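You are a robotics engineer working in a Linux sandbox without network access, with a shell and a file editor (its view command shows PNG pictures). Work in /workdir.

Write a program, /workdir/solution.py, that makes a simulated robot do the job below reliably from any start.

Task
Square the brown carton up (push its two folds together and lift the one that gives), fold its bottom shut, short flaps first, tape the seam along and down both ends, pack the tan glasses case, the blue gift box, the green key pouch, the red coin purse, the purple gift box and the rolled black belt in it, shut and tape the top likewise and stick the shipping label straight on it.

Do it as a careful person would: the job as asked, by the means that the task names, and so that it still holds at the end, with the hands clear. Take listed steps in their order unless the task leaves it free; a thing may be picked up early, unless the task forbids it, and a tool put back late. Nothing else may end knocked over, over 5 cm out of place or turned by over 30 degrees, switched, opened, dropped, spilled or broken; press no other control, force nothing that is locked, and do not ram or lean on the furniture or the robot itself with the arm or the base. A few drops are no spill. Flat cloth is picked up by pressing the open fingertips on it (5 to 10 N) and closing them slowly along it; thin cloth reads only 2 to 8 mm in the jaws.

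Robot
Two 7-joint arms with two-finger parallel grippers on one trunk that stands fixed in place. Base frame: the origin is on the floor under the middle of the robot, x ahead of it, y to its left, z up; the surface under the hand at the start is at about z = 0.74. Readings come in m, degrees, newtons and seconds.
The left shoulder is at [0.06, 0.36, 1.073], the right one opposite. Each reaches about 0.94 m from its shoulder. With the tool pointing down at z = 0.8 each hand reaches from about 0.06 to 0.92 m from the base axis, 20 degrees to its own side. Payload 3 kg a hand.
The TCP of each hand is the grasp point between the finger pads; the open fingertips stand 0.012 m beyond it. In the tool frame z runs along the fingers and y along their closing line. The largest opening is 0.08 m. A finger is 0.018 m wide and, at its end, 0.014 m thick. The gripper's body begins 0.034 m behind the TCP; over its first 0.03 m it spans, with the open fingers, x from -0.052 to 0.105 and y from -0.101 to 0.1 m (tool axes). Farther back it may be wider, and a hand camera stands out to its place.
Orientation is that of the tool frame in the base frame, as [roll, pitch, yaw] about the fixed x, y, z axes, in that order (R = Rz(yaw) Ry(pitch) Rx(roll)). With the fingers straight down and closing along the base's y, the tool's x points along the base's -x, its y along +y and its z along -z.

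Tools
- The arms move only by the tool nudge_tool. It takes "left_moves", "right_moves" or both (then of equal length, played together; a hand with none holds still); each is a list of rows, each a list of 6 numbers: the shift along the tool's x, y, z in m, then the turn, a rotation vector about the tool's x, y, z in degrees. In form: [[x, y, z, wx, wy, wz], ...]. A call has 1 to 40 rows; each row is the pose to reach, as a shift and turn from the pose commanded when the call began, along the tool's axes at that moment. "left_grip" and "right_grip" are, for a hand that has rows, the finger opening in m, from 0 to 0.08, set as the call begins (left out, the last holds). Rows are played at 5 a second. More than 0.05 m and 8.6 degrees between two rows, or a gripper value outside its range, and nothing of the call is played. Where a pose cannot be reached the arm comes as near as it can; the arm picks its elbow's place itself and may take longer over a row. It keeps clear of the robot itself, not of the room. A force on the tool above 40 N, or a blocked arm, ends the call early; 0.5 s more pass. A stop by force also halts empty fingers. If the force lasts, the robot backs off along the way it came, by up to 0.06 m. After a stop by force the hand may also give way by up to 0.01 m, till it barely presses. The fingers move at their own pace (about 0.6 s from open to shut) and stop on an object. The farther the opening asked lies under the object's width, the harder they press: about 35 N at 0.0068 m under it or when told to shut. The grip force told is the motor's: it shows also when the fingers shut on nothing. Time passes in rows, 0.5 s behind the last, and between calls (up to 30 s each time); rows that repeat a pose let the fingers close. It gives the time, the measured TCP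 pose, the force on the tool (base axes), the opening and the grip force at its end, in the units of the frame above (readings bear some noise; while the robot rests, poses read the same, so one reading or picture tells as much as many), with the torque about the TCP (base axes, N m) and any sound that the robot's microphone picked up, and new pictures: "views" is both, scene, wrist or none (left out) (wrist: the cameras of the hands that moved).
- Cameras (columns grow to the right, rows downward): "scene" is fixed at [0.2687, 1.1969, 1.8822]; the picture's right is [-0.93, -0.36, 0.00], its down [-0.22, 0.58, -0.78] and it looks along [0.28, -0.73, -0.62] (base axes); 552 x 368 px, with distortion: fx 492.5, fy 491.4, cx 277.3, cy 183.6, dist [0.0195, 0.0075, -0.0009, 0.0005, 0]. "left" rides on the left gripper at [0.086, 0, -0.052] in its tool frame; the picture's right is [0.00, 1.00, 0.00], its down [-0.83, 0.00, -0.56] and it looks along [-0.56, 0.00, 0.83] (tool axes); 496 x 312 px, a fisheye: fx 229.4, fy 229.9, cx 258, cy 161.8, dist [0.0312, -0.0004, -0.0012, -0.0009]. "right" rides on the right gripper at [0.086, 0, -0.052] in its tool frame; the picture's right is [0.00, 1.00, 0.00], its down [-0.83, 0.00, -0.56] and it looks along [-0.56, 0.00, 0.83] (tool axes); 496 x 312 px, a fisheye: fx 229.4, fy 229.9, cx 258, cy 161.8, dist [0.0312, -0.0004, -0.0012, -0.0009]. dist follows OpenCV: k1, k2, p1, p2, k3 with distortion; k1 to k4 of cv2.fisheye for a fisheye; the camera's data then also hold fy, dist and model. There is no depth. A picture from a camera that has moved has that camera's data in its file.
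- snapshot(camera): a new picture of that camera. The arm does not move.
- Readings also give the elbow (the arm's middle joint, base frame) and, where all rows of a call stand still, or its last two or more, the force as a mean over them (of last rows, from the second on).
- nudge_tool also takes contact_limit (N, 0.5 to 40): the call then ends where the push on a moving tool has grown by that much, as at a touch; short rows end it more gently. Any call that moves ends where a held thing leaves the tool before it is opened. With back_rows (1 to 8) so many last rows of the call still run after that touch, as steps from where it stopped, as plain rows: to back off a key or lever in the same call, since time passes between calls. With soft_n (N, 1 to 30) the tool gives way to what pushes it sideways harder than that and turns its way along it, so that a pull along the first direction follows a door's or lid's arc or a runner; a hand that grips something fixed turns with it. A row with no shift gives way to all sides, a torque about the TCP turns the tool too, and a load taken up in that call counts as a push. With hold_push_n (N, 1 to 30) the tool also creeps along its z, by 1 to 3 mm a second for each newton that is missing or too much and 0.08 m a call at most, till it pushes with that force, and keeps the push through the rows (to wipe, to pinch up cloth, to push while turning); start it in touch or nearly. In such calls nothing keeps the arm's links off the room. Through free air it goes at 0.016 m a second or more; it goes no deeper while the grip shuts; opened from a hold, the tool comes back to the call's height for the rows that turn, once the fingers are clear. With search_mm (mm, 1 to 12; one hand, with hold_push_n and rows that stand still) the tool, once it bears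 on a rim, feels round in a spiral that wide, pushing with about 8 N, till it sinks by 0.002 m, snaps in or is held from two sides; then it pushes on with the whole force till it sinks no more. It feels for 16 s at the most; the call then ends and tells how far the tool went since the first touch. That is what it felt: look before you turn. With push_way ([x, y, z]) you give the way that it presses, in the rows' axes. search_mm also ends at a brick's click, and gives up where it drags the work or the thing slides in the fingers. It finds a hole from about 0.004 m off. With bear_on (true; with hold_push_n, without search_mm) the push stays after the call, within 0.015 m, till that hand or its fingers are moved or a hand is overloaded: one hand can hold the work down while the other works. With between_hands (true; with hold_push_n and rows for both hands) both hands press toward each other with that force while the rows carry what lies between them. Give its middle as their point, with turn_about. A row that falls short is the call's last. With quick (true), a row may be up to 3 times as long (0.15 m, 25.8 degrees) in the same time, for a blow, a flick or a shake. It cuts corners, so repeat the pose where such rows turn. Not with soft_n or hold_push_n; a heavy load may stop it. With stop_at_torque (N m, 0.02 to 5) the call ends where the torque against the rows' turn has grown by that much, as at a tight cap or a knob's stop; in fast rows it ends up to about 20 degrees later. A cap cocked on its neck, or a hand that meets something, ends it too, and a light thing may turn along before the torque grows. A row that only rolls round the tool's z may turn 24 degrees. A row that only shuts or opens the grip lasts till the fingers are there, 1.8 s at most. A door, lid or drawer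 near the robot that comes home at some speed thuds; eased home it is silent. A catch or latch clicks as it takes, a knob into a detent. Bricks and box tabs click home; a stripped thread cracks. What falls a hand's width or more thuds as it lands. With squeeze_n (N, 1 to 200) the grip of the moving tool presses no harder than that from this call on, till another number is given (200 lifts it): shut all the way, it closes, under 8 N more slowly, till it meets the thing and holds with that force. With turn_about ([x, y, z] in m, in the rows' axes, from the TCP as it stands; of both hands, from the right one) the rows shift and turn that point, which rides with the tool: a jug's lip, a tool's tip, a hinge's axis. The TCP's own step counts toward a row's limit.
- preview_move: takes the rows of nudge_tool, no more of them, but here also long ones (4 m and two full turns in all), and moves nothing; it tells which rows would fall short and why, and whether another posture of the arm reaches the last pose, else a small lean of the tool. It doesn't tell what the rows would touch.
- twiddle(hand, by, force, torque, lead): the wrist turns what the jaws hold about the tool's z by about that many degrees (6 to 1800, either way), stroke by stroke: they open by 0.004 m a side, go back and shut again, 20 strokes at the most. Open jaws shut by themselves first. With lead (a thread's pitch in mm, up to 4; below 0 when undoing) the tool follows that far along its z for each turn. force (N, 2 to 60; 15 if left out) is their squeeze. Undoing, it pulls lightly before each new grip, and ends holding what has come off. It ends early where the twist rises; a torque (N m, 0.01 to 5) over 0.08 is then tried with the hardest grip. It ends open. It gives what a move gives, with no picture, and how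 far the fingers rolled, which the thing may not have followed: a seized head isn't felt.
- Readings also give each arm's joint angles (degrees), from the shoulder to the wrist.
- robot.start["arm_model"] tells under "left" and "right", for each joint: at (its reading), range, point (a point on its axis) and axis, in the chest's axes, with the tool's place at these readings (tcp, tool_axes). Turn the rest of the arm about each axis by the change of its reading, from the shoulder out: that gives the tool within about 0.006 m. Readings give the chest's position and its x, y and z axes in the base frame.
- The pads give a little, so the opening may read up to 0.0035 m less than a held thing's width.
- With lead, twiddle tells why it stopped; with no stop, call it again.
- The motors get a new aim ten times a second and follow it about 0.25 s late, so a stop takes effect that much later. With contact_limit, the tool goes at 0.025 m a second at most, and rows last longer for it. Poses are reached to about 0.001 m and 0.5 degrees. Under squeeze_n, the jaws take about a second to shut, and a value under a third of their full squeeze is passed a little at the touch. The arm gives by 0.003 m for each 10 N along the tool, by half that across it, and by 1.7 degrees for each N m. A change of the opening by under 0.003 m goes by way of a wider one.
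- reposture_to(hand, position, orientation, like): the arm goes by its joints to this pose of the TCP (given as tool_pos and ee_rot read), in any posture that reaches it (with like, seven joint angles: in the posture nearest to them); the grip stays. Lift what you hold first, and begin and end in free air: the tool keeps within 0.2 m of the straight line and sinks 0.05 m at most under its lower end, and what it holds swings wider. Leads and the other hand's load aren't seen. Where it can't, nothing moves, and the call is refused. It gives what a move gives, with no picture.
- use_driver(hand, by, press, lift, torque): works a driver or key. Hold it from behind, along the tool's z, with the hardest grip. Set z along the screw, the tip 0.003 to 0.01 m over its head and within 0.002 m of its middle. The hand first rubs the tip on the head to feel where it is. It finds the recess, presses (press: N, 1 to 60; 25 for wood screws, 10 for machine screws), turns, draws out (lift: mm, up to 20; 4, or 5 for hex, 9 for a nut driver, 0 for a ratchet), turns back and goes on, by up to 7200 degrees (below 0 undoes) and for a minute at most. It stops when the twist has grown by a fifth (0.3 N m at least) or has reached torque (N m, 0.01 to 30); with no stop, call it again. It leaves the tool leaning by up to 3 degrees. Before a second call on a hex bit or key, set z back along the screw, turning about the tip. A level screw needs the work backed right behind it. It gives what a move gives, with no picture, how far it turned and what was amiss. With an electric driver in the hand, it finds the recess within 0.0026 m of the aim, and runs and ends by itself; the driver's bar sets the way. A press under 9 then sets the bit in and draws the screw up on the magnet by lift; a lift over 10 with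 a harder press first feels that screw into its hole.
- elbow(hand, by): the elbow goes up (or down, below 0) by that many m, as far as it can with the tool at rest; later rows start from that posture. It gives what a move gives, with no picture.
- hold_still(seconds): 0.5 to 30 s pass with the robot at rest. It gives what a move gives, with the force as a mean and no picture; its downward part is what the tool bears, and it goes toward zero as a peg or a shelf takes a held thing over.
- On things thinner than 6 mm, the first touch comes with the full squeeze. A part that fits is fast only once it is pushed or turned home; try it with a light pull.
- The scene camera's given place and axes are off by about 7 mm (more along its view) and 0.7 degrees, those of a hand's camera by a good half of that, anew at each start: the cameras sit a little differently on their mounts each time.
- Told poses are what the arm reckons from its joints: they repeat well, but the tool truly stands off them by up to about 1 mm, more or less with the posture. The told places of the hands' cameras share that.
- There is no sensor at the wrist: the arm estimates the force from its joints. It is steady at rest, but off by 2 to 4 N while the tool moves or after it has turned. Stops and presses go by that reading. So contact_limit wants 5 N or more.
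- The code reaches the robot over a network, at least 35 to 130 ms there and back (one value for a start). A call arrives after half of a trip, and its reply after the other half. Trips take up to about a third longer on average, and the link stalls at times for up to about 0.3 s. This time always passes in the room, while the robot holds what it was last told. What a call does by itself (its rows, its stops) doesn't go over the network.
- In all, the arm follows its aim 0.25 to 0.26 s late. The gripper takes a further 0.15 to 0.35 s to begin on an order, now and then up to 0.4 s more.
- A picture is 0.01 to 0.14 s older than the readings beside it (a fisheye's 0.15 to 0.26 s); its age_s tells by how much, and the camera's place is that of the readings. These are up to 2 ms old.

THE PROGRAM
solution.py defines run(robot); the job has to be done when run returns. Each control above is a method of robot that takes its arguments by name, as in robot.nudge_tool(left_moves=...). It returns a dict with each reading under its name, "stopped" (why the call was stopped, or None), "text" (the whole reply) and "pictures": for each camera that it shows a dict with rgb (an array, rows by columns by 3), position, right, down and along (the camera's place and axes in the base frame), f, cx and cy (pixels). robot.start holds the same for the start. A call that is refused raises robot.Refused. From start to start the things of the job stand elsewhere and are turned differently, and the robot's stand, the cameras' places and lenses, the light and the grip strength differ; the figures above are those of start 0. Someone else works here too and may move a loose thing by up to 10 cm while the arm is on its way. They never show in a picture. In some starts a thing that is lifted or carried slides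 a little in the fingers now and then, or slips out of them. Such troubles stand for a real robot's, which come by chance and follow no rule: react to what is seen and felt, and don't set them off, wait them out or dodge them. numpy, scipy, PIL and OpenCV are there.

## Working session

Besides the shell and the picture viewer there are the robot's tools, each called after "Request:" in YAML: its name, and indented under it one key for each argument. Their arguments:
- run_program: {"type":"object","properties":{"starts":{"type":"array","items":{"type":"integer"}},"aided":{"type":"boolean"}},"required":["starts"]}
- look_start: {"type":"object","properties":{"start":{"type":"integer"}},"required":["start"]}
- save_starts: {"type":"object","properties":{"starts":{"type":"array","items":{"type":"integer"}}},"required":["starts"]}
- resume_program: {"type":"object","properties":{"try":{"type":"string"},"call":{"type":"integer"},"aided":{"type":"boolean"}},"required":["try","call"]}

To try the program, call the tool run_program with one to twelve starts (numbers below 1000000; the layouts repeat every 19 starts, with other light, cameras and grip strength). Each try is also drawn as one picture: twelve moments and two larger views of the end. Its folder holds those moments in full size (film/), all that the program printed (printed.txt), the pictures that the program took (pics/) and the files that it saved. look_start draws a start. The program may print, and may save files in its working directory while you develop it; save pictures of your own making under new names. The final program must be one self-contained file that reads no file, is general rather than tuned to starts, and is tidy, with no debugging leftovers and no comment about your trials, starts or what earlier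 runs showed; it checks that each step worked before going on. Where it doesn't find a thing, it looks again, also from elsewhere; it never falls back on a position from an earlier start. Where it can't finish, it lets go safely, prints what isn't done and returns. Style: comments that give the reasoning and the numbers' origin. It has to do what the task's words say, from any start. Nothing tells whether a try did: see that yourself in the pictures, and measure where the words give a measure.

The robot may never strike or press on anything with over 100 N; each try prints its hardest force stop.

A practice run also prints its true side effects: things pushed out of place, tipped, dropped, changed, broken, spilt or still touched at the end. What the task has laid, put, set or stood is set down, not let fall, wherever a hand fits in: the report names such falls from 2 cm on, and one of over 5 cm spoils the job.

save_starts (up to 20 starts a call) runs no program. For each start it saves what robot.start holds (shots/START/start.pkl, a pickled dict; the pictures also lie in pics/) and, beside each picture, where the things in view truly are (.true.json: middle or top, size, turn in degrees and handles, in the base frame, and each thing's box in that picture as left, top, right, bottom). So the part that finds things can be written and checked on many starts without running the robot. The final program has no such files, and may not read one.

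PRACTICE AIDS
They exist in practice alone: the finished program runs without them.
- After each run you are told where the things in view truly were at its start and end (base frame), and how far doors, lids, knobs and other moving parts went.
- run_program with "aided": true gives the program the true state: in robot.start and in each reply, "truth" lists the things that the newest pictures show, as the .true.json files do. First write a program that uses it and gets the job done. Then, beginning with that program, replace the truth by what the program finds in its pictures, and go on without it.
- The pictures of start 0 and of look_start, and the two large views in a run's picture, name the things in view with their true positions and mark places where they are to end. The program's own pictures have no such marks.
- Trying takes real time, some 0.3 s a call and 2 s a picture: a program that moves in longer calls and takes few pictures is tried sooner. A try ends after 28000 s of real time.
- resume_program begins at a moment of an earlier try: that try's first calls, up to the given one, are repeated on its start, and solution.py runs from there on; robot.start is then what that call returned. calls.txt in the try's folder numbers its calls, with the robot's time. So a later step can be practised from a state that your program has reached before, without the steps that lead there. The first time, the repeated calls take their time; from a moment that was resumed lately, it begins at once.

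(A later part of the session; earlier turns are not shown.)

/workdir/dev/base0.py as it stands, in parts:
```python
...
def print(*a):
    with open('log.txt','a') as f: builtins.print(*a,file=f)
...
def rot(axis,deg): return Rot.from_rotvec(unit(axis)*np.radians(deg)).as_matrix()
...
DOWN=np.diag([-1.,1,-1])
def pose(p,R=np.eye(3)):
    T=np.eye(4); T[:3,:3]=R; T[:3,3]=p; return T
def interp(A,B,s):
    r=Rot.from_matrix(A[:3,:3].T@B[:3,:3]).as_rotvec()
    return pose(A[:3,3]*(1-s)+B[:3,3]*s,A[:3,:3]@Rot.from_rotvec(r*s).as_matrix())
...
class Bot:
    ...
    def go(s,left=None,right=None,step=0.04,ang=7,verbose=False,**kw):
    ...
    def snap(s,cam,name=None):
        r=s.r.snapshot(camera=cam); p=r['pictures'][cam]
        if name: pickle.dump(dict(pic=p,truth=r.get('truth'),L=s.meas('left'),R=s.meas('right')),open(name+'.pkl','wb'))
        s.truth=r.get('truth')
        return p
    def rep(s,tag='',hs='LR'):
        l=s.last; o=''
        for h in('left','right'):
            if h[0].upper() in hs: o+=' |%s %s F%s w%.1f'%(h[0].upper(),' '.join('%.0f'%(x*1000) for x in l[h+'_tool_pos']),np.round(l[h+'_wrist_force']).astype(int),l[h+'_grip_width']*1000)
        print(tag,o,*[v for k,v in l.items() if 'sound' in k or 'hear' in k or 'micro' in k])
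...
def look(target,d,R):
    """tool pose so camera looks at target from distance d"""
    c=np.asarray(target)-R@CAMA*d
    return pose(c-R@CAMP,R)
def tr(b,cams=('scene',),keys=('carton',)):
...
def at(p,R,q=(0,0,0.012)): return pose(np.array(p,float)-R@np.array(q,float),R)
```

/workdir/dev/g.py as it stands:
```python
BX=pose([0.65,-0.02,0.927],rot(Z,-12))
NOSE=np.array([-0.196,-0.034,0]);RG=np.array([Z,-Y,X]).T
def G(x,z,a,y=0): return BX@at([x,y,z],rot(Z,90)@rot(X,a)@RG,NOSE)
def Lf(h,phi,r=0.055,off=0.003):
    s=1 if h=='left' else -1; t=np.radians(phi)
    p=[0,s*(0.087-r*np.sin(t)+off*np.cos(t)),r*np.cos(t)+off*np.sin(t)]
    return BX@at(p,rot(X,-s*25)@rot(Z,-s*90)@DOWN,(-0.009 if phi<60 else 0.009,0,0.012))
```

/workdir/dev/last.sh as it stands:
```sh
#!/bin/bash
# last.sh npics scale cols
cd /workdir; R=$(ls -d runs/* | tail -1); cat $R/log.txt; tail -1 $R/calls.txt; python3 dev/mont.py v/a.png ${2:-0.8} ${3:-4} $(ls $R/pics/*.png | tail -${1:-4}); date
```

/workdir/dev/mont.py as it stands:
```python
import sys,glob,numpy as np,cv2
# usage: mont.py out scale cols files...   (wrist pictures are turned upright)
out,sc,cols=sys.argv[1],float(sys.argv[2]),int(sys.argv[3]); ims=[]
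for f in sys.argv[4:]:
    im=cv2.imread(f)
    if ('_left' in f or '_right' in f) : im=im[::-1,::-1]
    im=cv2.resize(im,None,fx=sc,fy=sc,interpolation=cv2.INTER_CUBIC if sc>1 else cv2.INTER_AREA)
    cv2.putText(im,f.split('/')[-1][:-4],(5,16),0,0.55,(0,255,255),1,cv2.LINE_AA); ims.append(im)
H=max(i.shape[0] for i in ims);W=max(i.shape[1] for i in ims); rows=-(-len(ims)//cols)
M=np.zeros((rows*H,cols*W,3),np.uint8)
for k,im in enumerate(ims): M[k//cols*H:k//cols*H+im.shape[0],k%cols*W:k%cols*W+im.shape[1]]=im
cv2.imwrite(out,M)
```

View /workdir/v/a.png

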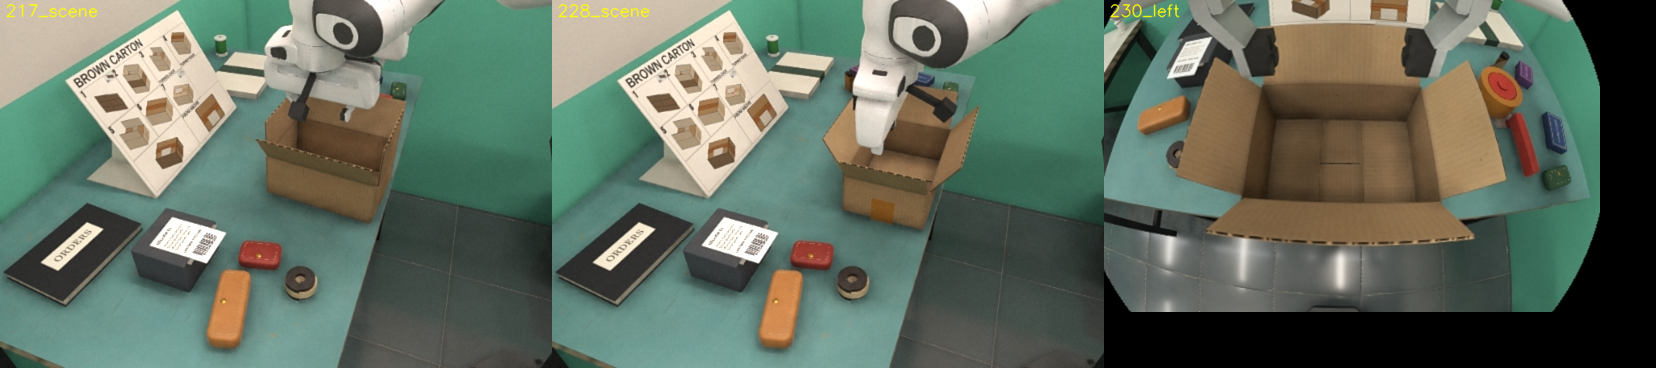

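```bash
cd /workdir
cat > dev/e21.py <<'E'
HS=('left','right')
B=pose([0.637,-0.030,0.748],rot(Z,-0.5))
def W(x,h,sig=0,tau=15,v=0.008): return B@pose([v,x,h],rot(X,sig)@rot(Y,tau)@DOWN)
def pick(b,h,c,yaw,w,h0):
    R=rot(Z,yaw)@rot(Y,15)@DOWN; T=pose(np.array([*c,0.74+h0])+0.008*rot(Z,yaw)[:,0],R)
    b.go(**{h:[pose([0,0,0.22])@T,pose([0,0,0.05])@T],h+'_grip':min(0.08,w+0.02)})
    b.go(**{h:T},step=0.02); b.go(**{h:T,h+'_grip':0},squeeze_n=20); b.rep('grip',h[0].upper())
    return pose([0,0,0.22])@T
def put(b,h,U,x,sig,w,h0,floor):
    z=floor+h0*np.cos(np.radians(sig))+w/2*abs(np.sin(np.radians(sig)))
    b.go(**{h:[U,W(0,0.23),W(0,0.13),W(x,0.10 if floor<0.04 else 0.12,sig),W(x,z+0.012,sig)]}); b.rep('above',h[0].upper())
    b.go(**{h:W(x,z+0.0005,sig)},contact_limit=8); b.rep('set',h[0].upper())
    b.go(**{h:b.cmd[h],h+'_grip':w+0.007})
def push(b,h,x,s,hi,to):
    b.go(**{h:[W(x,hi+0.028,s*12)]})
    b.go(**{h:[W(0,hi+0.028),W(-s*0.026,hi+0.028,-s*15)],h+'_grip':0.0}); 
    b.go(**{h:[W(-s*0.026,hi+0.002,-s*15)]},contact_limit=8); b.rep('beside',h[0].upper()); b.snap(h)
    b.go(**{h:[W(-s*0.014,hi-0.002,0)]},step=0.005,ang=3)
    g=min(0.08,2*(to-0.014+0.014)); c=to-0.014-g/2
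    b.go(**{h:[W(-s*0.014,hi-0.002,0)]*3+[W(s*c,hi-0.002,0)],h+'_grip':g},step=0.005); b.rep('pushed',h[0].upper())
def out(b,h):
    b.go(**{h:[pose([0,0,0.04])@b.cmd[h],W(0,0.14),W(0,0.23)]}); tr(b,(h,),('inside','case','gift','pouch','purse','belt'))
def run(robot):
    b=Bot(robot); park=dict(left=pose([0.6,0.36,1.0],DOWN),right=pose([0.6,-0.38,1.0],DOWN))
    b.go(**park)
    for h,c,yaw,w,hi,h0,x,s,to,fl in(('right',(0.595,-0.501),97,0.04,0.022,0.018,-0.022,-1,0.068,-0.004),('left',(0.735,0.24),13,0.05,0.024,0.019,-0.022,-1,0.028,-0.004),('left',(0.737,0.368),-74,0.049,0.032,0.025,0.022,1,0.068,-0.004),
        ('right',(0.88,-0.517),151,0.045,0.028,0.022,0.013,0,0,-0.004),('right',(0.707,-0.547),-17,0.058,0.022,0.018,0.003,0,0,0.024),('left',(0.64,0.277),0,0.056,0.03,0.023,0.0,0,0,0.046)):
        U=pick(b,h,c,yaw,w,h0); put(b,h,U,x,12*s,w,h0,fl)
        if s: push(b,h,x,s,hi,to)
        out(b,h); b.go(**{h:park[h]})
E
cat dev/base0.py dev/g.py dev/e21.py > solution.py
```

```text
(no output)
```

Request:
resume_program:
  try: "031_start2"
  call: 182
  aided: true

```text
start 2: the program ran to its end; ended at 496 s after 73 calls; force stops 3, the hardest at 40 N; side effects: none; picture: runs/032_start2/film.png
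truly, at the start (base frame, m): brown carton middle [0.738, 0.035, 0.742], turned -90.0 degrees; tan glasses case middle [0.737, 0.368, 0.756], turned 106.0 degrees; brown carton inside top [0.693, 0.035, 0.828], turned -90.0 degrees; blue gift box middle [0.707, -0.547, 0.751], turned -17.0 degrees; green key pouch middle [0.595, -0.501, 0.751], turned 97.0 degrees; red coin purse middle [0.735, 0.24, 0.752], turned -167.0 degrees; purple gift box middle [0.88, -0.517, 0.754], turned 151.0 degrees; rolled black belt middle [0.64, 0.277, 0.755], turned 103.0 degrees; shipping label middle [0.848, 0.3, 0.815], turned -90.0 degrees; brown carton right bottom flap middle [0.648, -0.17, 0.745], turned to -0.0 degrees (shut 90.0, open 0.0); brown carton back bottom flap middle [0.644, -0.135, 0.752], turned to 0.0 degrees (shut 90.0, open 0.0); brown carton left bottom flap middle [0.648, 0.07, 0.749], turned to 0.0 degrees (shut 90.0, open 0.0); brown carton back wall middle [0.738, -0.135, 0.752], turned to 178.0 degrees (shut 90.0, open 0.0); brown carton front bottom flap middle [0.644, 0.035, 0.742], turned to 0.0 degrees (shut 90.0, open 0.0); red tape gun middle [0.752, -0.35, 0.769], turned 0.0 degrees; brown carton left wall middle [0.738, 0.07, 0.749], turned to 2.0 degrees (shut 90.0, open 0.0)
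truly, at the end (base frame, m): brown carton middle [0.55, -0.03, 0.792], turned 89.0 degrees; tan glasses case middle [0.737, 0.368, 0.756], turned 106.0 degrees; blue gift box middle [0.638, -0.027, 0.784], turned 0.0 degrees; green key pouch middle [0.637, -0.117, 0.758], turned -1.0 degrees; red coin purse middle [0.735, 0.239, 0.752], turned -167.0 degrees; purple gift box middle [0.637, -0.016, 0.759], turned 0.0 degrees; rolled black belt middle [0.638, -0.032, 0.809], turned 102.0 degrees; shipping label middle [0.848, 0.3, 0.815], turned -90.0 degrees; brown carton left top flap middle [0.636, -0.175, 0.875], turned to -33.1 degrees (shut 90.0, open 0.0); brown carton right top flap middle [0.639, 0.115, 0.875], turned to -32.9 degrees (shut 90.0, open 0.0); red tape gun middle [0.753, -0.38, 0.769], turned 0.0 degrees; brown carton left wall middle [0.636, -0.152, 0.792], turned to 88.9 degrees (shut 90.0, open 0.0); brown carton right wall middle [0.639, 0.092, 0.792], turned to 88.9 degrees (shut 90.0, open 0.0); label feeder middle [0.874, 0.3, 0.777], turned -90.0 degrees; brown carton left bottom flap middle [0.635, -0.109, 0.746], turned to 89.8 degrees (shut 90.0, open 0.0); brown carton front top flap middle [0.527, -0.03, 0.879], turned to -32.6 degrees (shut 90.0, open 0.0)
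truly, parts that move: brown carton right bottom flap turns from 90 (shut) to 0 (open) degrees: -0 at the start, -0 to 89.9 on the way, 89.8 at the end; brown carton back bottom flap turns from 90 (shut) to 0 (open) degrees: 0 at the start, 0 to 90.2 on the way, 90 at the end; brown carton left bottom flap turns from 90 (shut) to 0 (open) degrees: 0 at the start, 0 to 89.9 on the way, 89.8 at the end; brown carton back wall turns from 90 (shut) to 0 (open) degrees: 178 at the start, 91.1 to 178 on the way, 91.1 at the end; brown carton front bottom flap turns from 90 (shut) to 0 (open) degrees: 0 at the start, 0 to 90.2 on the way, 90.1 at the end; brown carton left wall turns from 90 (shut) to 0 (open) degrees: 2 at the start, 2 to 88.9 on the way, 88.9 at the end; brown carton back top flap turns from 90 (shut) to 0 (open) degrees: 1 at the start, -68 to 1 on the way, -32.5 at the end; brown carton front top flap turns from 90 (shut) to 0 (open) degrees: 1 at the start, -68 to 1 on the way, -32.6 at the end
```

```bash
cd /workdir; dev/last.sh 9 1 3 | sed 's/ tilt 0//g; s/brown carton//g'
```

```text
grip  |R 594 -493 759 F[-2 -4  0] w39.4
above  |R 646 -51 778 F[ 0 -1  0] w39.4
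set  |R 646 -51 766 F[0 1 0] w39.4
beside  |R 646 -3 772 F[ 0  1 -2] w0.0
pushed  |R 646 -44 768 F[ 0  0 -1] w79.6
   TRUTH tan glasses case [0.737, 0.368, 0.756] yaw 106.0;  inside [0.637, -0.032, 0.748] yaw 89.0 tilt None; blue gift box [0.707, -0.547, 0.751] yaw -17.0; green key pouch [0.636, -0.118, 0.758] yaw -1.0; red coin purse [0.735, 0.24, 0.752] yaw -167.0; purple gift box [0.88, -0.517, 0.754] yaw 151.0; rolled black belt [0.64, 0.277, 0.755] yaw 103.0
resync left stopped in row 1 (left hand): the force on the tool passed its limit a [0.0206 5.3724]
grip  |L 748 243 779 F[-4  1  5] w0.0
above  |L 643 -52 782 F[ 2 -1  0] w0.0
set  |L 643 -52 770 F[0 0 1] w0.0
beside  |L 644 -4 776 F[-1  0  1] w0.0
pushed  |L 643 -16 771 F[2 1 0] w55.8
   TRUTH tan glasses case [0.737, 0.368, 0.756] yaw 106.0;  inside [0.637, -0.032, 0.748] yaw 89.0 tilt None; blue gift box [0.707, -0.547, 0.751] yaw -17.0; green key pouch [0.636, -0.118, 0.758] yaw -1.0; red coin purse [0.735, 0.239, 0.752] yaw -167.0; purple gift box [0.88, -0.517, 0.754] yaw 151.0; rolled black belt [0.64, 0.277, 0.755] yaw 103.0
resync left stopped in row 3 (left hand): the force on the tool passed its limit a [0.0215 0.8803]
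resync left stopped in row 1 (left hand): the force on the tool passed its limit a [0.0171 2.2241]
grip  |L 742 360 782 F[ 1 -6  6] w64.7
above  |L 646 -8 789 F[1 0 0] w66.7
set  |L 646 -8 777 F[0 1 0] w66.7
beside  |L 645 -57 786 F[0 0 2] w0.0
pushed  |L 646 -17 782 F[-2 -1  2] w80.0
   TRUTH tan glasses case [0.737, 0.368, 0.756] yaw 106.0;  inside [0.637, -0.032, 0.748] yaw 89.0 tilt None; blue gift box [0.707, -0.547, 0.751] yaw -17.0; green key pouch [0.636, -0.118, 0.758] yaw -1.0; red coin purse [0.735, 0.239, 0.752] yaw -167.0; purple gift box [0.88, -0.517, 0.754] yaw 151.0; rolled black belt [0.64, 0.277, 0.755] yaw 103.0
grip  |R 873 -512 765 F[-1 -2  4] w44.5
above  |R 645 -16 778 F[ 0  2 -1] w44.5
resync right stopped in row 1 (right hand): the force on the tool changed by as muc [0.0053 0.3599]
set  |R 645 -16 772 F[ 0 -2  0] w44.5
   TRUTH tan glasses case [0.737, 0.368, 0.756] yaw 106.0;  inside [0.637, -0.031, 0.748] yaw 89.0 tilt None; blue gift box [0.707, -0.547, 0.751] yaw -17.0; green key pouch [0.637, -0.118, 0.758] yaw -1.0; red coin purse [0.735, 0.239, 0.752] yaw -167.0; purple gift box [0.637, -0.016, 0.759] yaw 0.0 tilt 5; rolled black belt [0.64, 0.277, 0.755] yaw 103.0
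grip  |R 713 -549 760 F[-1 -1  0] w57.7
above  |R 645 -27 802 F[ 0 -3  0] w57.7
resync right stopped in row 1 (right hand): the force on the tool changed by as muc [0.0047 0.1414]
set  |R 646 -27 795 F[-1 -1  1] w57.7
   TRUTH tan glasses case [0.737, 0.368, 0.756] yaw 106.0;  inside [0.637, -0.031, 0.748] yaw 89.0 tilt None; blue gift box [0.638, -0.027, 0.784] yaw 0.0 tilt 5; green key pouch [0.637, -0.117, 0.758] yaw -1.0; red coin purse [0.735, 0.239, 0.752] yaw -167.0; purple gift box [0.637, -0.016, 0.759] yaw 0.0 tilt 5; rolled black belt [0.64, 0.277, 0.755] yaw 103.0
grip  |L 647 276 765 F[-2  3  2] w54.2
above  |L 645 -31 832 F[-1  0  0] w54.2
set  |L 645 -31 822 F[0 0 0] w54.2
   TRUTH tan glasses case [0.737, 0.368, 0.756] yaw 106.0;  inside [0.637, -0.031, 0.748] yaw 89.0 tilt None; blue gift box [0.638, -0.027, 0.784] yaw 0.0 tilt 5; green key pouch [0.637, -0.117, 0.758] yaw -1.0; red coin purse [0.735, 0.239, 0.752] yaw -167.0; purple gift box [0.637, -0.016, 0.759] yaw 0.0 tilt 5; rolled black belt [0.638, -0.032, 0.809] yaw 102.0 tilt 5
255 496.4 s nudge_tool
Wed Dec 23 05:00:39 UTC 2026
```

View /workdir/v/a.png

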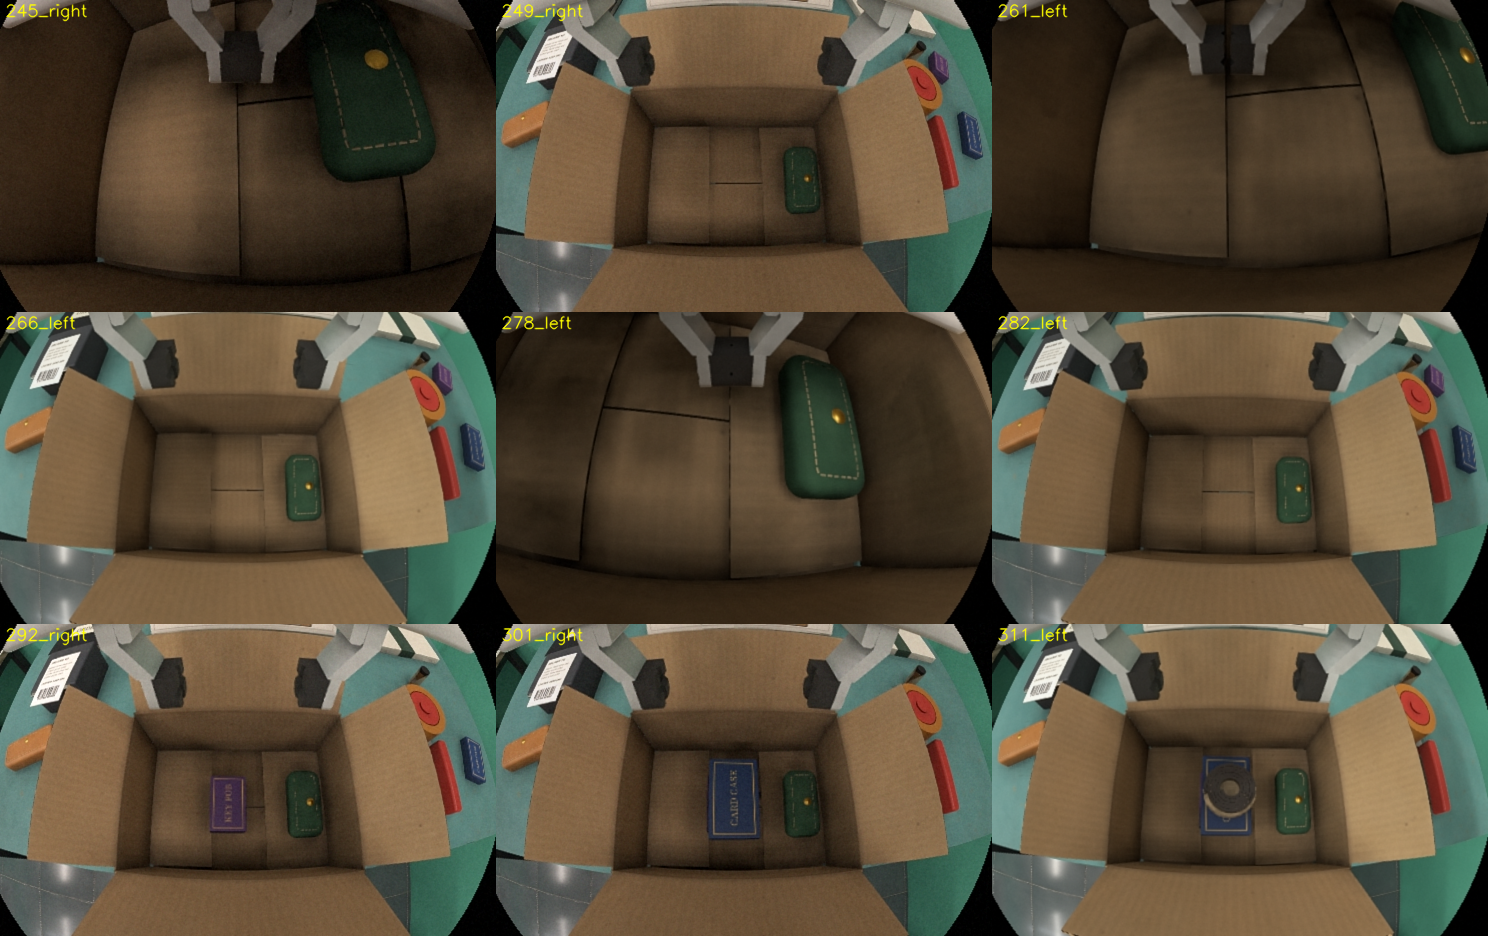

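```bash
cd /workdir
cat > dev/e22.py <<'E'
HS=('left','right')
C=pose([0.637,-0.030,0.839])
def S(h,phi,r=0.055,off=0.003):
    s=1 if h=='left' else -1; t=np.radians(phi)
    p=np.array([0.028,s*(0.122-r*np.sin(t)+off*np.cos(t)),r*np.cos(t)+off*np.sin(t)])
    if phi<0: p[1:]=s*(0.125-0.085*np.sin(t)),0.055
    k=0.054 if phi<=90 else 0.04
    if phi>90: p=p+[0,s*0.014*max(0,1-(phi-90)/20),0]
    return C@at(p,DOWN,(0,-s*k,0.012))
def LF(h,phi,lean,r=0.055,off=0.003):
    s=1 if h=='left' else -1; t=np.radians(phi)
    p=[0,s*(0.087-r*np.sin(t)+off*np.cos(t)),r*np.cos(t)+off*np.sin(t)]
    return BX@at(p,rot(X,-s*lean)@rot(Z,-s*90)@DOWN,(-0.009 if phi<90-lean else 0.009,0,0.012))
def run(robot):
    global BX
    b=Bot(robot); up=pose([0,0,0.07])
    b.go(**{h:[up@S(h,-50),S(h,-50)] for h in HS},left_grip=0.08,right_grip=0.08,squeeze_n=200); b.rep()
    b.go(**{h:[S(h,a) for a in range(-40,126,5)] for h in HS}); b.rep('125'); tr(b,('scene',),('top flap','inside'))
    robot.hold_still(seconds=20)
    b.go(**{h:[S(h,a) for a in range(120,30,-10)] for h in HS}); b.go(**{h:up@b.cmd[h] for h in HS}); tr(b,('left',),('top flap','inside'))
    B0=pose([0.637,-0.030,0.843],rot(Z,-90)); BX=pose([0.65,-0.02,0.843],rot(Z,-12))
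    g=lambda a:pose([0,-0.087,0],rot(X,-a))@pose([0,0,0.072],rot(Z,180)@DOWN)
    b.go(left=pose([0.62,0.28,1.02],rot(Z,-102)@DOWN),right=[pose([0.56,-0.19,1.0],rot(Z,80)@DOWN),B0@g(-33)@pose([0,0,-0.06]),B0@g(-33)],right_grip=0.05)
    b.go(right=B0@g(-33),right_grip=0,squeeze_n=15)
    b.go(right=[B0@g(a) for a in(-25,-15,-5,0)]+[interp(B0,BX,s)@g(0) for s in np.linspace(0,1,14)]); tr(b,('scene',),('top flap','inside'))
    b.go(right=[BX@g(a) for a in(7,14,21,28,35,28,21,14,7,0)]); 
    b.go(right=BX@g(0),right_grip=0.06,squeeze_n=200); tr(b,('scene',),('top flap','inside'))
    A=lambda z:BX@at([0,-0.04,z],rot(Z,90)@DOWN)
    b.go(right=[up@BX@g(0),A(0.12)],right_grip=0.08); b.go(right=A(-0.004),step=0.02); b.rep('A'); tr(b,('scene','right'),('top flap','inside'))
    b.go(left=[up@LF('left',-50,40),LF('left',-50,40)]); b.rep()
    for lo,hi in((-40,0),(10,40),(50,90)):
        b.go(left=[LF('left',a,40,0.05) for a in range(lo,hi+1,10)]); b.rep(str(hi)); tr(b,('scene',),('top flap','inside'))
        if b.last['stopped']: return
    b.go(right=[A(0.11),up@LF('right',-30,25),LF('right',-30,25)]+[LF('right',a,25) for a in range(-20,91,10)]); b.rep('both');  tr(b,('scene',),('top flap','inside'))
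    robot.hold_still(seconds=5)
    b.go(left=[LF('left',a,40,0.05) for a in range(80,0,-10)],right=[LF('right',a,25) for a in range(80,0,-10)]); tr(b,('scene','left'),('top flap','inside','wall'))
E
cat dev/base0.py dev/g.py dev/e22.py > solution.py
```

```text
(no output)
```

Request:
resume_program:
  try: "032_start2"
  call: 255
  aided: true

```text
start 2: the program ran to its end; ended at 575 s after 31 calls; force stops 3, the hardest at 40 N; side effects: none; picture: runs/033_start2/film.png
truly, at the start (base frame, m): brown carton middle [0.738, 0.035, 0.742], turned -90.0 degrees; tan glasses case middle [0.737, 0.368, 0.756], turned 106.0 degrees; brown carton inside top [0.693, 0.035, 0.828], turned -90.0 degrees; blue gift box middle [0.707, -0.547, 0.751], turned -17.0 degrees; green key pouch middle [0.595, -0.501, 0.751], turned 97.0 degrees; red coin purse middle [0.735, 0.24, 0.752], turned -167.0 degrees; purple gift box middle [0.88, -0.517, 0.754], turned 151.0 degrees; rolled black belt middle [0.64, 0.277, 0.755], turned 103.0 degrees; shipping label middle [0.848, 0.3, 0.815], turned -90.0 degrees; brown carton right bottom flap middle [0.648, -0.17, 0.745], turned to -0.0 degrees (shut 90.0, open 0.0); brown carton back bottom flap middle [0.644, -0.135, 0.752], turned to 0.0 degrees (shut 90.0, open 0.0); brown carton left bottom flap middle [0.648, 0.07, 0.749], turned to 0.0 degrees (shut 90.0, open 0.0); brown carton back wall middle [0.738, -0.135, 0.752], turned to 178.0 degrees (shut 90.0, open 0.0); brown carton front bottom flap middle [0.644, 0.035, 0.742], turned to 0.0 degrees (shut 90.0, open 0.0); red tape gun middle [0.752, -0.35, 0.769], turned 0.0 degrees; brown carton left wall middle [0.738, 0.07, 0.749],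 turned to 2.0 degrees (shut 90.0, open 0.0)
truly, at the end (base frame, m): brown carton middle [0.587, -0.254, 0.793], turned 168.0 degrees; tan glasses case middle [0.737, 0.368, 0.756], turned 106.0 degrees; brown carton inside top [0.605, -0.169, 0.748], turned 168.0 degrees; blue gift box middle [0.616, -0.135, 0.783], turned 81.0 degrees; green key pouch middle [0.7, -0.158, 0.758], turned 76.0 degrees; red coin purse middle [0.735, 0.239, 0.752], turned -167.0 degrees; purple gift box middle [0.599, -0.134, 0.759], turned 72.0 degrees; rolled black belt middle [0.625, -0.12, 0.809], turned -174.0 degrees; shipping label middle [0.848, 0.3, 0.815], turned -90.0 degrees; brown carton back top flap middle [0.63, -0.051, 0.87], turned to -51.8 degrees (shut 90.0, open 0.0); brown carton left top flap middle [0.684, -0.186, 0.85], turned to 75.7 degrees (shut 90.0, open 0.0); brown carton back wall middle [0.623, -0.084, 0.792], turned to 90.2 degrees (shut 90.0, open 0.0); brown carton right top flap middle [0.527, -0.152, 0.851], turned to 74.5 degrees (shut 90.0, open 0.0); brown carton front top flap middle [0.589, -0.247, 0.886], turned to 9.2 degrees (shut 90.0, open 0.0); brown carton back bottom flap middle [0.614, -0.126, 0.742], turned to 89.9 degrees (shut 90.0, open 0.0); brown carton left wall middle [0.724, -0.194, 0.792], turned to 89.8 degrees (shut 90.0, open 0.0)
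truly, parts that move: brown carton right bottom flap turns from 90 (shut) to 0 (open) degrees: -0 at the start, -0 to 89.9 on the way, 89.7 at the end; brown carton back bottom flap turns from 90 (shut) to 0 (open) degrees: 0 at the start, 0 to 90.1 on the way, 89.9 at the end; brown carton left bottom flap turns from 90 (shut) to 0 (open) degrees: 0 at the start, 0 to 89.9 on the way, 89.7 at the end; brown carton back wall turns from 90 (shut) to 0 (open) degrees: 178 at the start, 90.2 to 178 on the way, 90.2 at the end; brown carton front bottom flap turns from 90 (shut) to 0 (open) degrees: 0 at the start, 0 to 90.1 on the way, 90 at the end; brown carton left wall turns from 90 (shut) to 0 (open) degrees: 2 at the start, 2 to 89.8 on the way, 89.8 at the end; brown carton front top flap turns from 90 (shut) to 0 (open) degrees: -32.6 at the start, -33.3 to 40.6 on the way, 9.2 at the end; brown carton left top flap turns from 90 (shut) to 0 (open) degrees: -33.1 at the start, -33.1 to 122 on the way, 75.7 at the end
```

```bash
cd /workdir; dev/last.sh 12 0.75 4 | sed 's/ tilt 0//g; s/brown carton//g; s/ top flap//g'
```

```text
  |L 663 216 906 F[-1  1  0] w80.0 |R 665 -274 906 F[0 1 0] w79.6
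125  |L 663 85 824 F[-2 -1  5] w80.0 |R 666 -144 824 F[1 2 3] w80.0
   TRUTH  inside [0.637, -0.032, 0.748] yaw 89.0 tilt None; right=121; left=121.4
   TRUTH  inside [0.637, -0.032, 0.748] yaw 89.0 tilt None; left=73.7; right=73.4; back=-32.4; front=-32.5
   TRUTH  inside [0.652, -0.02, 0.748] yaw 167.0 tilt None; front=-1; left=73.6; right=73.3; back=-32.4
   TRUTH  inside [0.65, -0.02, 0.748] yaw 168.0 tilt None; front=-5.3; right=73.2; left=73.6; back=-32.4
A  |L 619 282 1020 F[-1 -4  8] w80.0 |R 642 -59 852 F[-2  0  3] w80.0
   TRUTH  inside [0.65, -0.02, 0.748] yaw 168.0 tilt None; front=-5.3; left=90.9; right=91.1
  |L 680 128 884 F[ 0  6 17] w80.0 |R 642 -60 852 F[-1 -3  3] w80.0
0  |L 672 89 901 F[ 2  7 18] w80.0 |R 642 -60 852 F[-2 -5  3] w80.0
   TRUTH back=-51.9; right=90.8; left=90.6; front=21.1
40  |L 666 58 892 F[ 2 10 22] w80.0 |R 642 -60 852 F[-2 -5  4] w80.0
   TRUTH  inside [0.632, -0.112, 0.748] yaw 168.0 tilt None; back=-59.2; right=91; left=90.5; front=40.6
90  |L 664 37 869 F[ 6 28 24] w80.0 |R 642 -68 852 F[ -6 -23   7] w80.0
   TRUTH  inside [0.627, -0.143, 0.748] yaw 168.0 tilt None; back=-76.7; right=90.7; left=90.3
both  |L 655 18 862 F[ 2 -3  9] w80.0 |R 644 -48 862 F[-3  0  5] w80.0
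   TRUTH  inside [0.608, -0.173, 0.752] yaw 170.0 tilt None; back=-82.3; left=75.7; right=74.5
   TRUTH  inside [0.605, -0.169, 0.748] yaw 168.0 tilt None; back=-51.8; left=75.7; back wall=90.2; right=74.5; front=9.2; left wall=89.8; right wall=89.8
286 575.1 s snapshot
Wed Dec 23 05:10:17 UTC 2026
```

View /workdir/v/a.png

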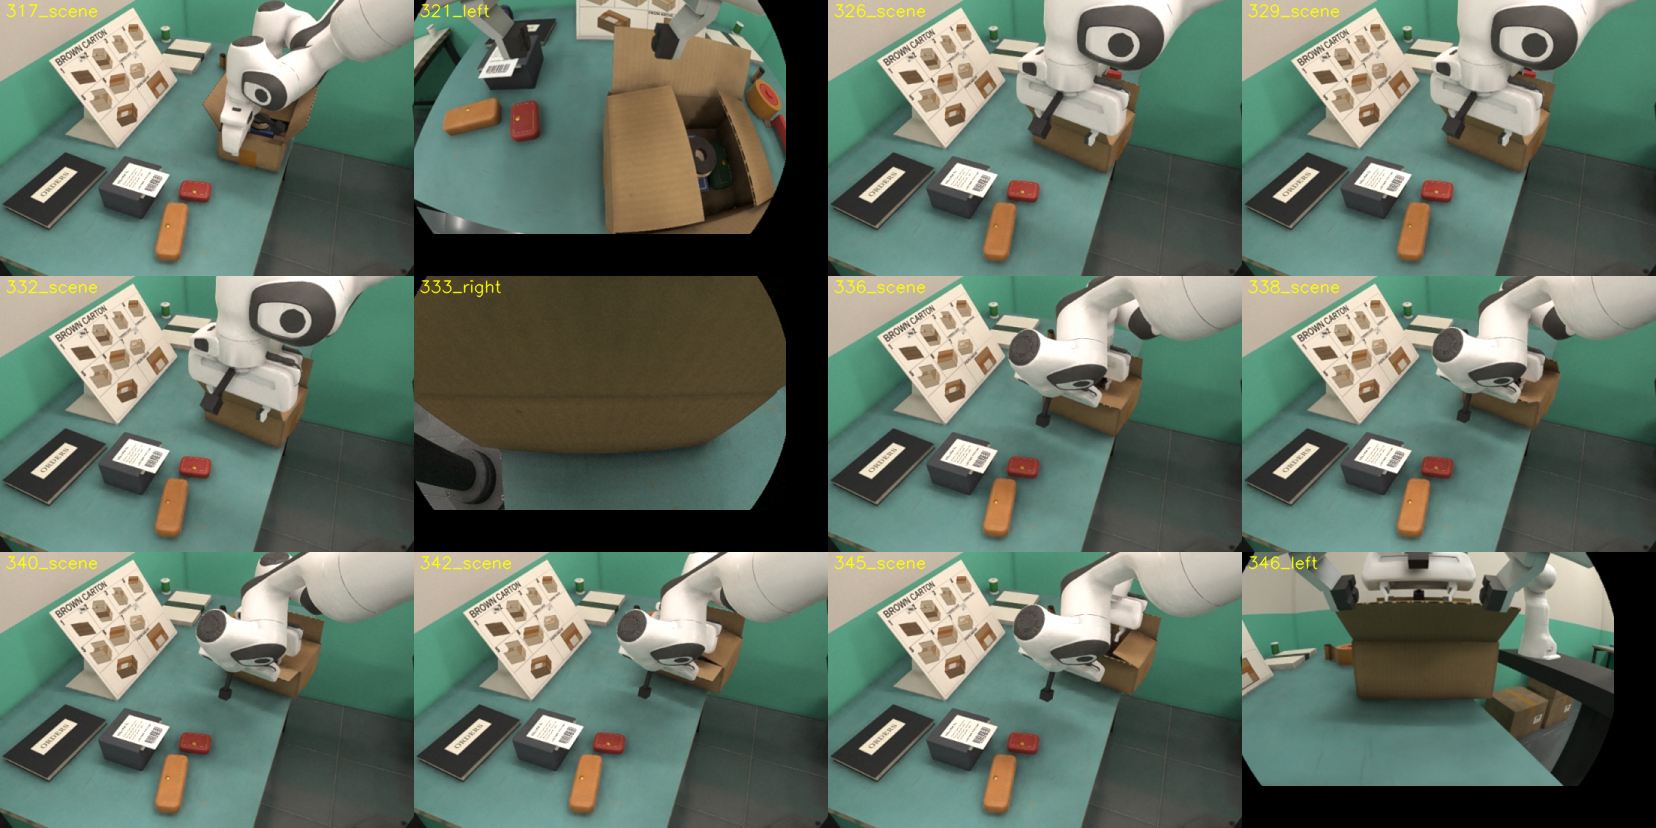

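```bash
cd /workdir
cat > dev/e23.py <<'E'
def run(robot):
    b=Bot(robot); c=np.array([0.848,0.35,0.815])
    b.go(left=[look(c,0.2,rot(Y,-10)@DOWN)]); b.snap('left')
    for t in b.truth:
        if 'label' in t['name']: print(t)
        if 'shipping' in t['name']: c=np.array(t['centre'])
    b.go(left=[look(c-[0.04,0,0.0],0.13,rot(Z,60)@rot(Y,-40)@DOWN)]); b.snap('left')
    R=rot(Y,-55)@rot(Z,-90)@DOWN; T=pose(c-[0.054,0,0],R)
    b.go(left=[pose([0,0,0.1])@b.cmd['left'],pose([-0.06,0,0.1])@T,pose([-0.05,0,0.003])@T],left_grip=0.05,right=[pose([0.6,-0.1,1.05],DOWN),pose([0.62,0.0,1.0],rot(Z,70)@DOWN),look(c-[0.1,0,0.0],0.33,rot(Z,80)@rot(Y,-42)@DOWN)])
    b.go(left=T,step=0.01); b.rep('at','L'); b.snap('right'); b.snap('left')
    b.go(left=T,left_grip=0); b.rep('shut','L'); tr(b,('right','left'),('label',))
    for k in range(1,4):
        b.go(left=pose([-0.035*k,0,0.005*k])@T,step=0.01); b.rep('pull','L'); tr(b,('right',),('label',))
    b.go(left=pose([-0.12,0,0.06])@T); tr(b,('right','left'),('label',))
    b.go(left=b.cmd['left'],left_grip=0.04); b.rep('open','L'); tr(b,('right',),('label',))
E
cat dev/base0.py dev/g.py dev/e23.py > solution.py
```

```text
(no output)
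```

Request:
run_program:
  starts: [15]
  aided: true

```text
start 15: the program ran to its end; ended at 25 s after 22 calls; force stops 0; side effects: order label is still touched; picture: runs/034_start15/film.png
truly, at the start (base frame, m): brown carton middle [0.738, 0.085, 0.742], turned -90.0 degrees; tan glasses case middle [0.608, 0.483, 0.756], turned -77.0 degrees; brown carton inside top [0.693, 0.085, 0.828], turned -90.0 degrees; blue gift box middle [0.819, -0.485, 0.751], turned 177.0 degrees; green key pouch middle [0.603, -0.438, 0.751], turned 75.0 degrees; red coin purse middle [0.736, 0.469, 0.752], turned 40.0 degrees; purple gift box middle [0.919, -0.475, 0.754], turned -99.0 degrees; rolled black belt middle [0.61, 0.356, 0.755], turned -43.0 degrees; shipping label middle [0.848, 0.35, 0.815], turned -90.0 degrees; brown carton back bottom flap middle [0.644, -0.085, 0.752], turned to 0.0 degrees (shut 90.0, open 0.0); brown carton back wall middle [0.738, -0.085, 0.752], turned to 178.0 degrees (shut 90.0, open 0.0); brown carton left bottom flap middle [0.648, 0.12, 0.749], turned to 0.0 degrees (shut 90.0, open 0.0); brown carton front bottom flap middle [0.644, 0.085, 0.742], turned to 0.0 degrees (shut 90.0, open 0.0); red tape gun middle [0.752, -0.3, 0.769], turned 0.0 degrees; brown carton back top flap middle [0.832, -0.085, 0.752], turned to 0.0 degrees (shut 90.0, open 0.0); brown carton left wall middle [0.738, 0.12, 0.749], turned to 2.0 degrees (shut 90.0, open 0.0)
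truly, at the end (base frame, m): brown carton middle [0.738, 0.085, 0.742], turned -90.0 degrees; tan glasses case middle [0.608, 0.483, 0.756], turned -77.0 degrees; brown carton inside top [0.693, 0.085, 0.828], turned -90.0 degrees; green key pouch middle [0.603, -0.438, 0.751], turned 75.0 degrees; red coin purse middle [0.736, 0.469, 0.752], turned 40.0 degrees; rolled black belt middle [0.584, 0.356, 0.755], turned -42.0 degrees; shipping label middle [0.734, 0.35, 0.921], turned -90.0 degrees; brown carton left wall middle [0.738, 0.12, 0.749], turned to 2.0 degrees (shut 90.0, open 0.0); brown carton left bottom flap middle [0.648, 0.12, 0.749], turned to 0.0 degrees (shut 90.0, open 0.0); brown carton front bottom flap middle [0.644, 0.085, 0.742], turned to 0.0 degrees (shut 90.0, open 0.0); brown carton left top flap middle [0.828, 0.12, 0.749], turned to 0.0 degrees (shut 90.0, open 0.0); brown carton front top flap middle [0.832, 0.085, 0.742], turned to 0.0 degrees (shut 90.0, open 0.0); label feeder middle [0.874, 0.35, 0.777], turned -90.0 degrees; brown carton back wall middle [0.738, -0.085, 0.752], turned to 178.0 degrees (shut 90.0, open 0.0); brown carton back bottom flap middle [0.644, -0.085, 0.752], turned to 0.0 degrees (shut 90.0, open 0.0); brown carton back top flap middle [0.832, -0.085, 0.752], turned to 0.0 degrees (shut 90.0, open 0.0)
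truly, parts that move: brown carton back bottom flap turns from 90 (shut) to 0 (open) degrees: 0 at the start, 0 to 0 on the way, 0 at the end; brown carton back wall turns from 90 (shut) to 0 (open) degrees: 178 at the start, 178 to 178 on the way, 178 at the end; brown carton left bottom flap turns from 90 (shut) to 0 (open) degrees: 0 at the start, 0 to 0 on the way, 0 at the end; brown carton front bottom flap turns from 90 (shut) to 0 (open) degrees: 0 at the start, 0 to 0 on the way, 0 at the end; brown carton back top flap turns from 90 (shut) to 0 (open) degrees: 0 at the start, 0 to 0 on the way, 0 at the end; brown carton left wall turns from 90 (shut) to 0 (open) degrees: 2 at the start, 2 to 2 on the way, 2 at the end; brown carton left top flap turns from 90 (shut) to 0 (open) degrees: 0 at the start, 0 to 0 on the way, 0 at the end; brown carton front top flap turns from 90 (shut) to 0 (open) degrees: 0 at the start, 0 to 0 on the way, 0 at the end
```

```bash
cd /workdir; dev/last.sh 12 0.85 4
```

```text
{'name': 'shipping label', 'centre': [0.848, 0.35, 0.815], 'size': [0.076, 0.114, 0.0], 'yaw': -90.0, 'tilt': 0, 'foot_top_z': [0.814, 0.816]}
{'name': 'label feeder', 'centre': [0.874, 0.35, 0.777], 'size': [0.12, 0.118, 0.075], 'yaw': -90.0, 'tilt': 0, 'foot_top_z': [0.74, 0.815]}
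at  |L 794 349 815 F[ 1  0 -1] w49.9
shut  |L 794 350 824 F[-4  3 15] w5.1
   TRUTH shipping label [0.848, 0.35, 0.819] yaw -90.0 tilt 0; label feeder [0.874, 0.35, 0.777] yaw -90.0 tilt 0
pull  |L 759 350 820 F[ 0  1 -1] w1.6
   TRUTH shipping label [0.81, 0.35, 0.847] yaw -90.0 tilt 29; label feeder [0.874, 0.35, 0.777] yaw -90.0 tilt 0
pull  |L 724 349 825 F[ 2  2 -1] w1.6
   TRUTH shipping label [0.773, 0.35, 0.855] yaw -90.0 tilt 34; label feeder [0.874, 0.35, 0.777] yaw -90.0 tilt 0
pull  |L 689 350 830 F[ 1  1 -3] w1.6
   TRUTH shipping label [0.738, 0.35, 0.86] yaw -90.0 tilt 35; label feeder [0.874, 0.35, 0.777] yaw -90.0 tilt 0
   TRUTH shipping label [0.724, 0.35, 0.903] yaw -90.0 tilt 31; label feeder [0.874, 0.35, 0.777] yaw -90.0 tilt 0
open  |L 674 349 874 F[-1  1 -3] w40.2
   TRUTH shipping label [0.734, 0.35, 0.921] yaw -90.0 tilt 34; label feeder [0.874, 0.35, 0.777] yaw -90.0 tilt 0
22 25.4 s snapshot
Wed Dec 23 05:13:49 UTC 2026
```

View /workdir/v/a.png

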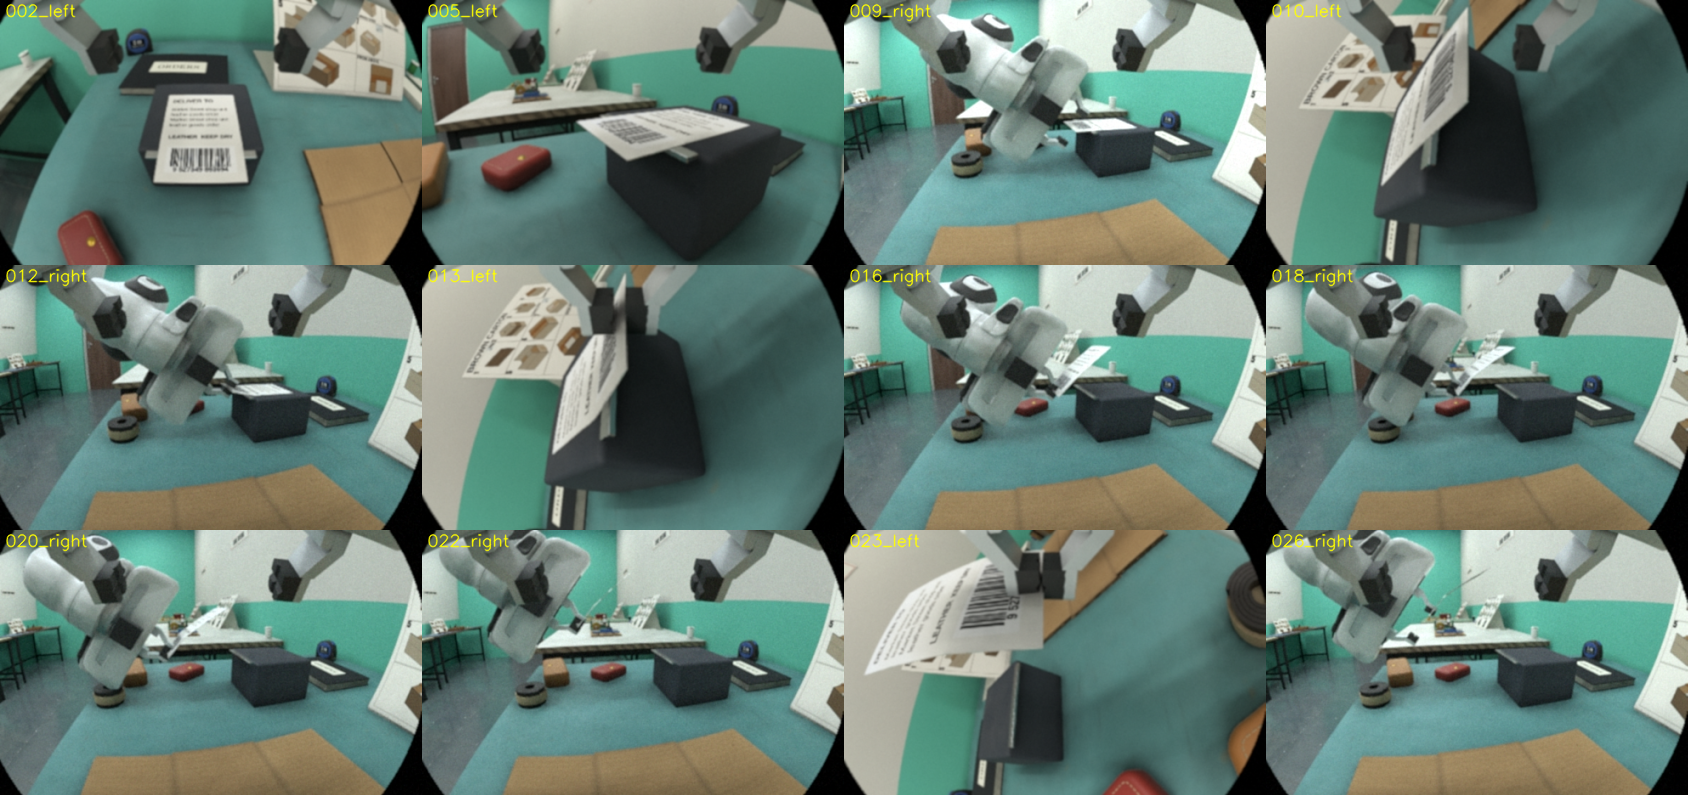

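```bash
cd /workdir; cat > dev/crop.py <<'E'
import cv2,sys,numpy as np,glob
# crop.py run cols size  n:x:y:r ...   (coordinates as in the montage at scale 1: wrist pictures turned 180)
R=sorted(glob.glob('runs/%s*'%sys.argv[1]))[-1]; cols=int(sys.argv[2]); S=int(sys.argv[3]); o=[]
for a in sys.argv[4:]:
    n,x,y,r=a.split(':'); x,y,r=int(x),int(y),int(r); f=glob.glob(R+'/pics/%s*.png'%n)[0]; im=cv2.imread(f)
    if 'scene' not in f: im=im[::-1,::-1]
    im=cv2.copyMakeBorder(im,r,r,r,r,0); o.append(cv2.resize(im[y:y+2*r,x:x+2*r],(S,S),interpolation=cv2.INTER_CUBIC))
while len(o)%cols: o.append(o[0]*0)
cv2.imwrite('v/a.png',np.vstack([np.hstack(o[i:i+cols]) for i in range(0,len(o),cols)]))
E
python3 dev/crop.py 034 3 450 012:285:150:45 016:270:135:45 022:225:100:45 026:205:100:50 013:240:80:90 023:220:80:110
```

```text
(no output)
```

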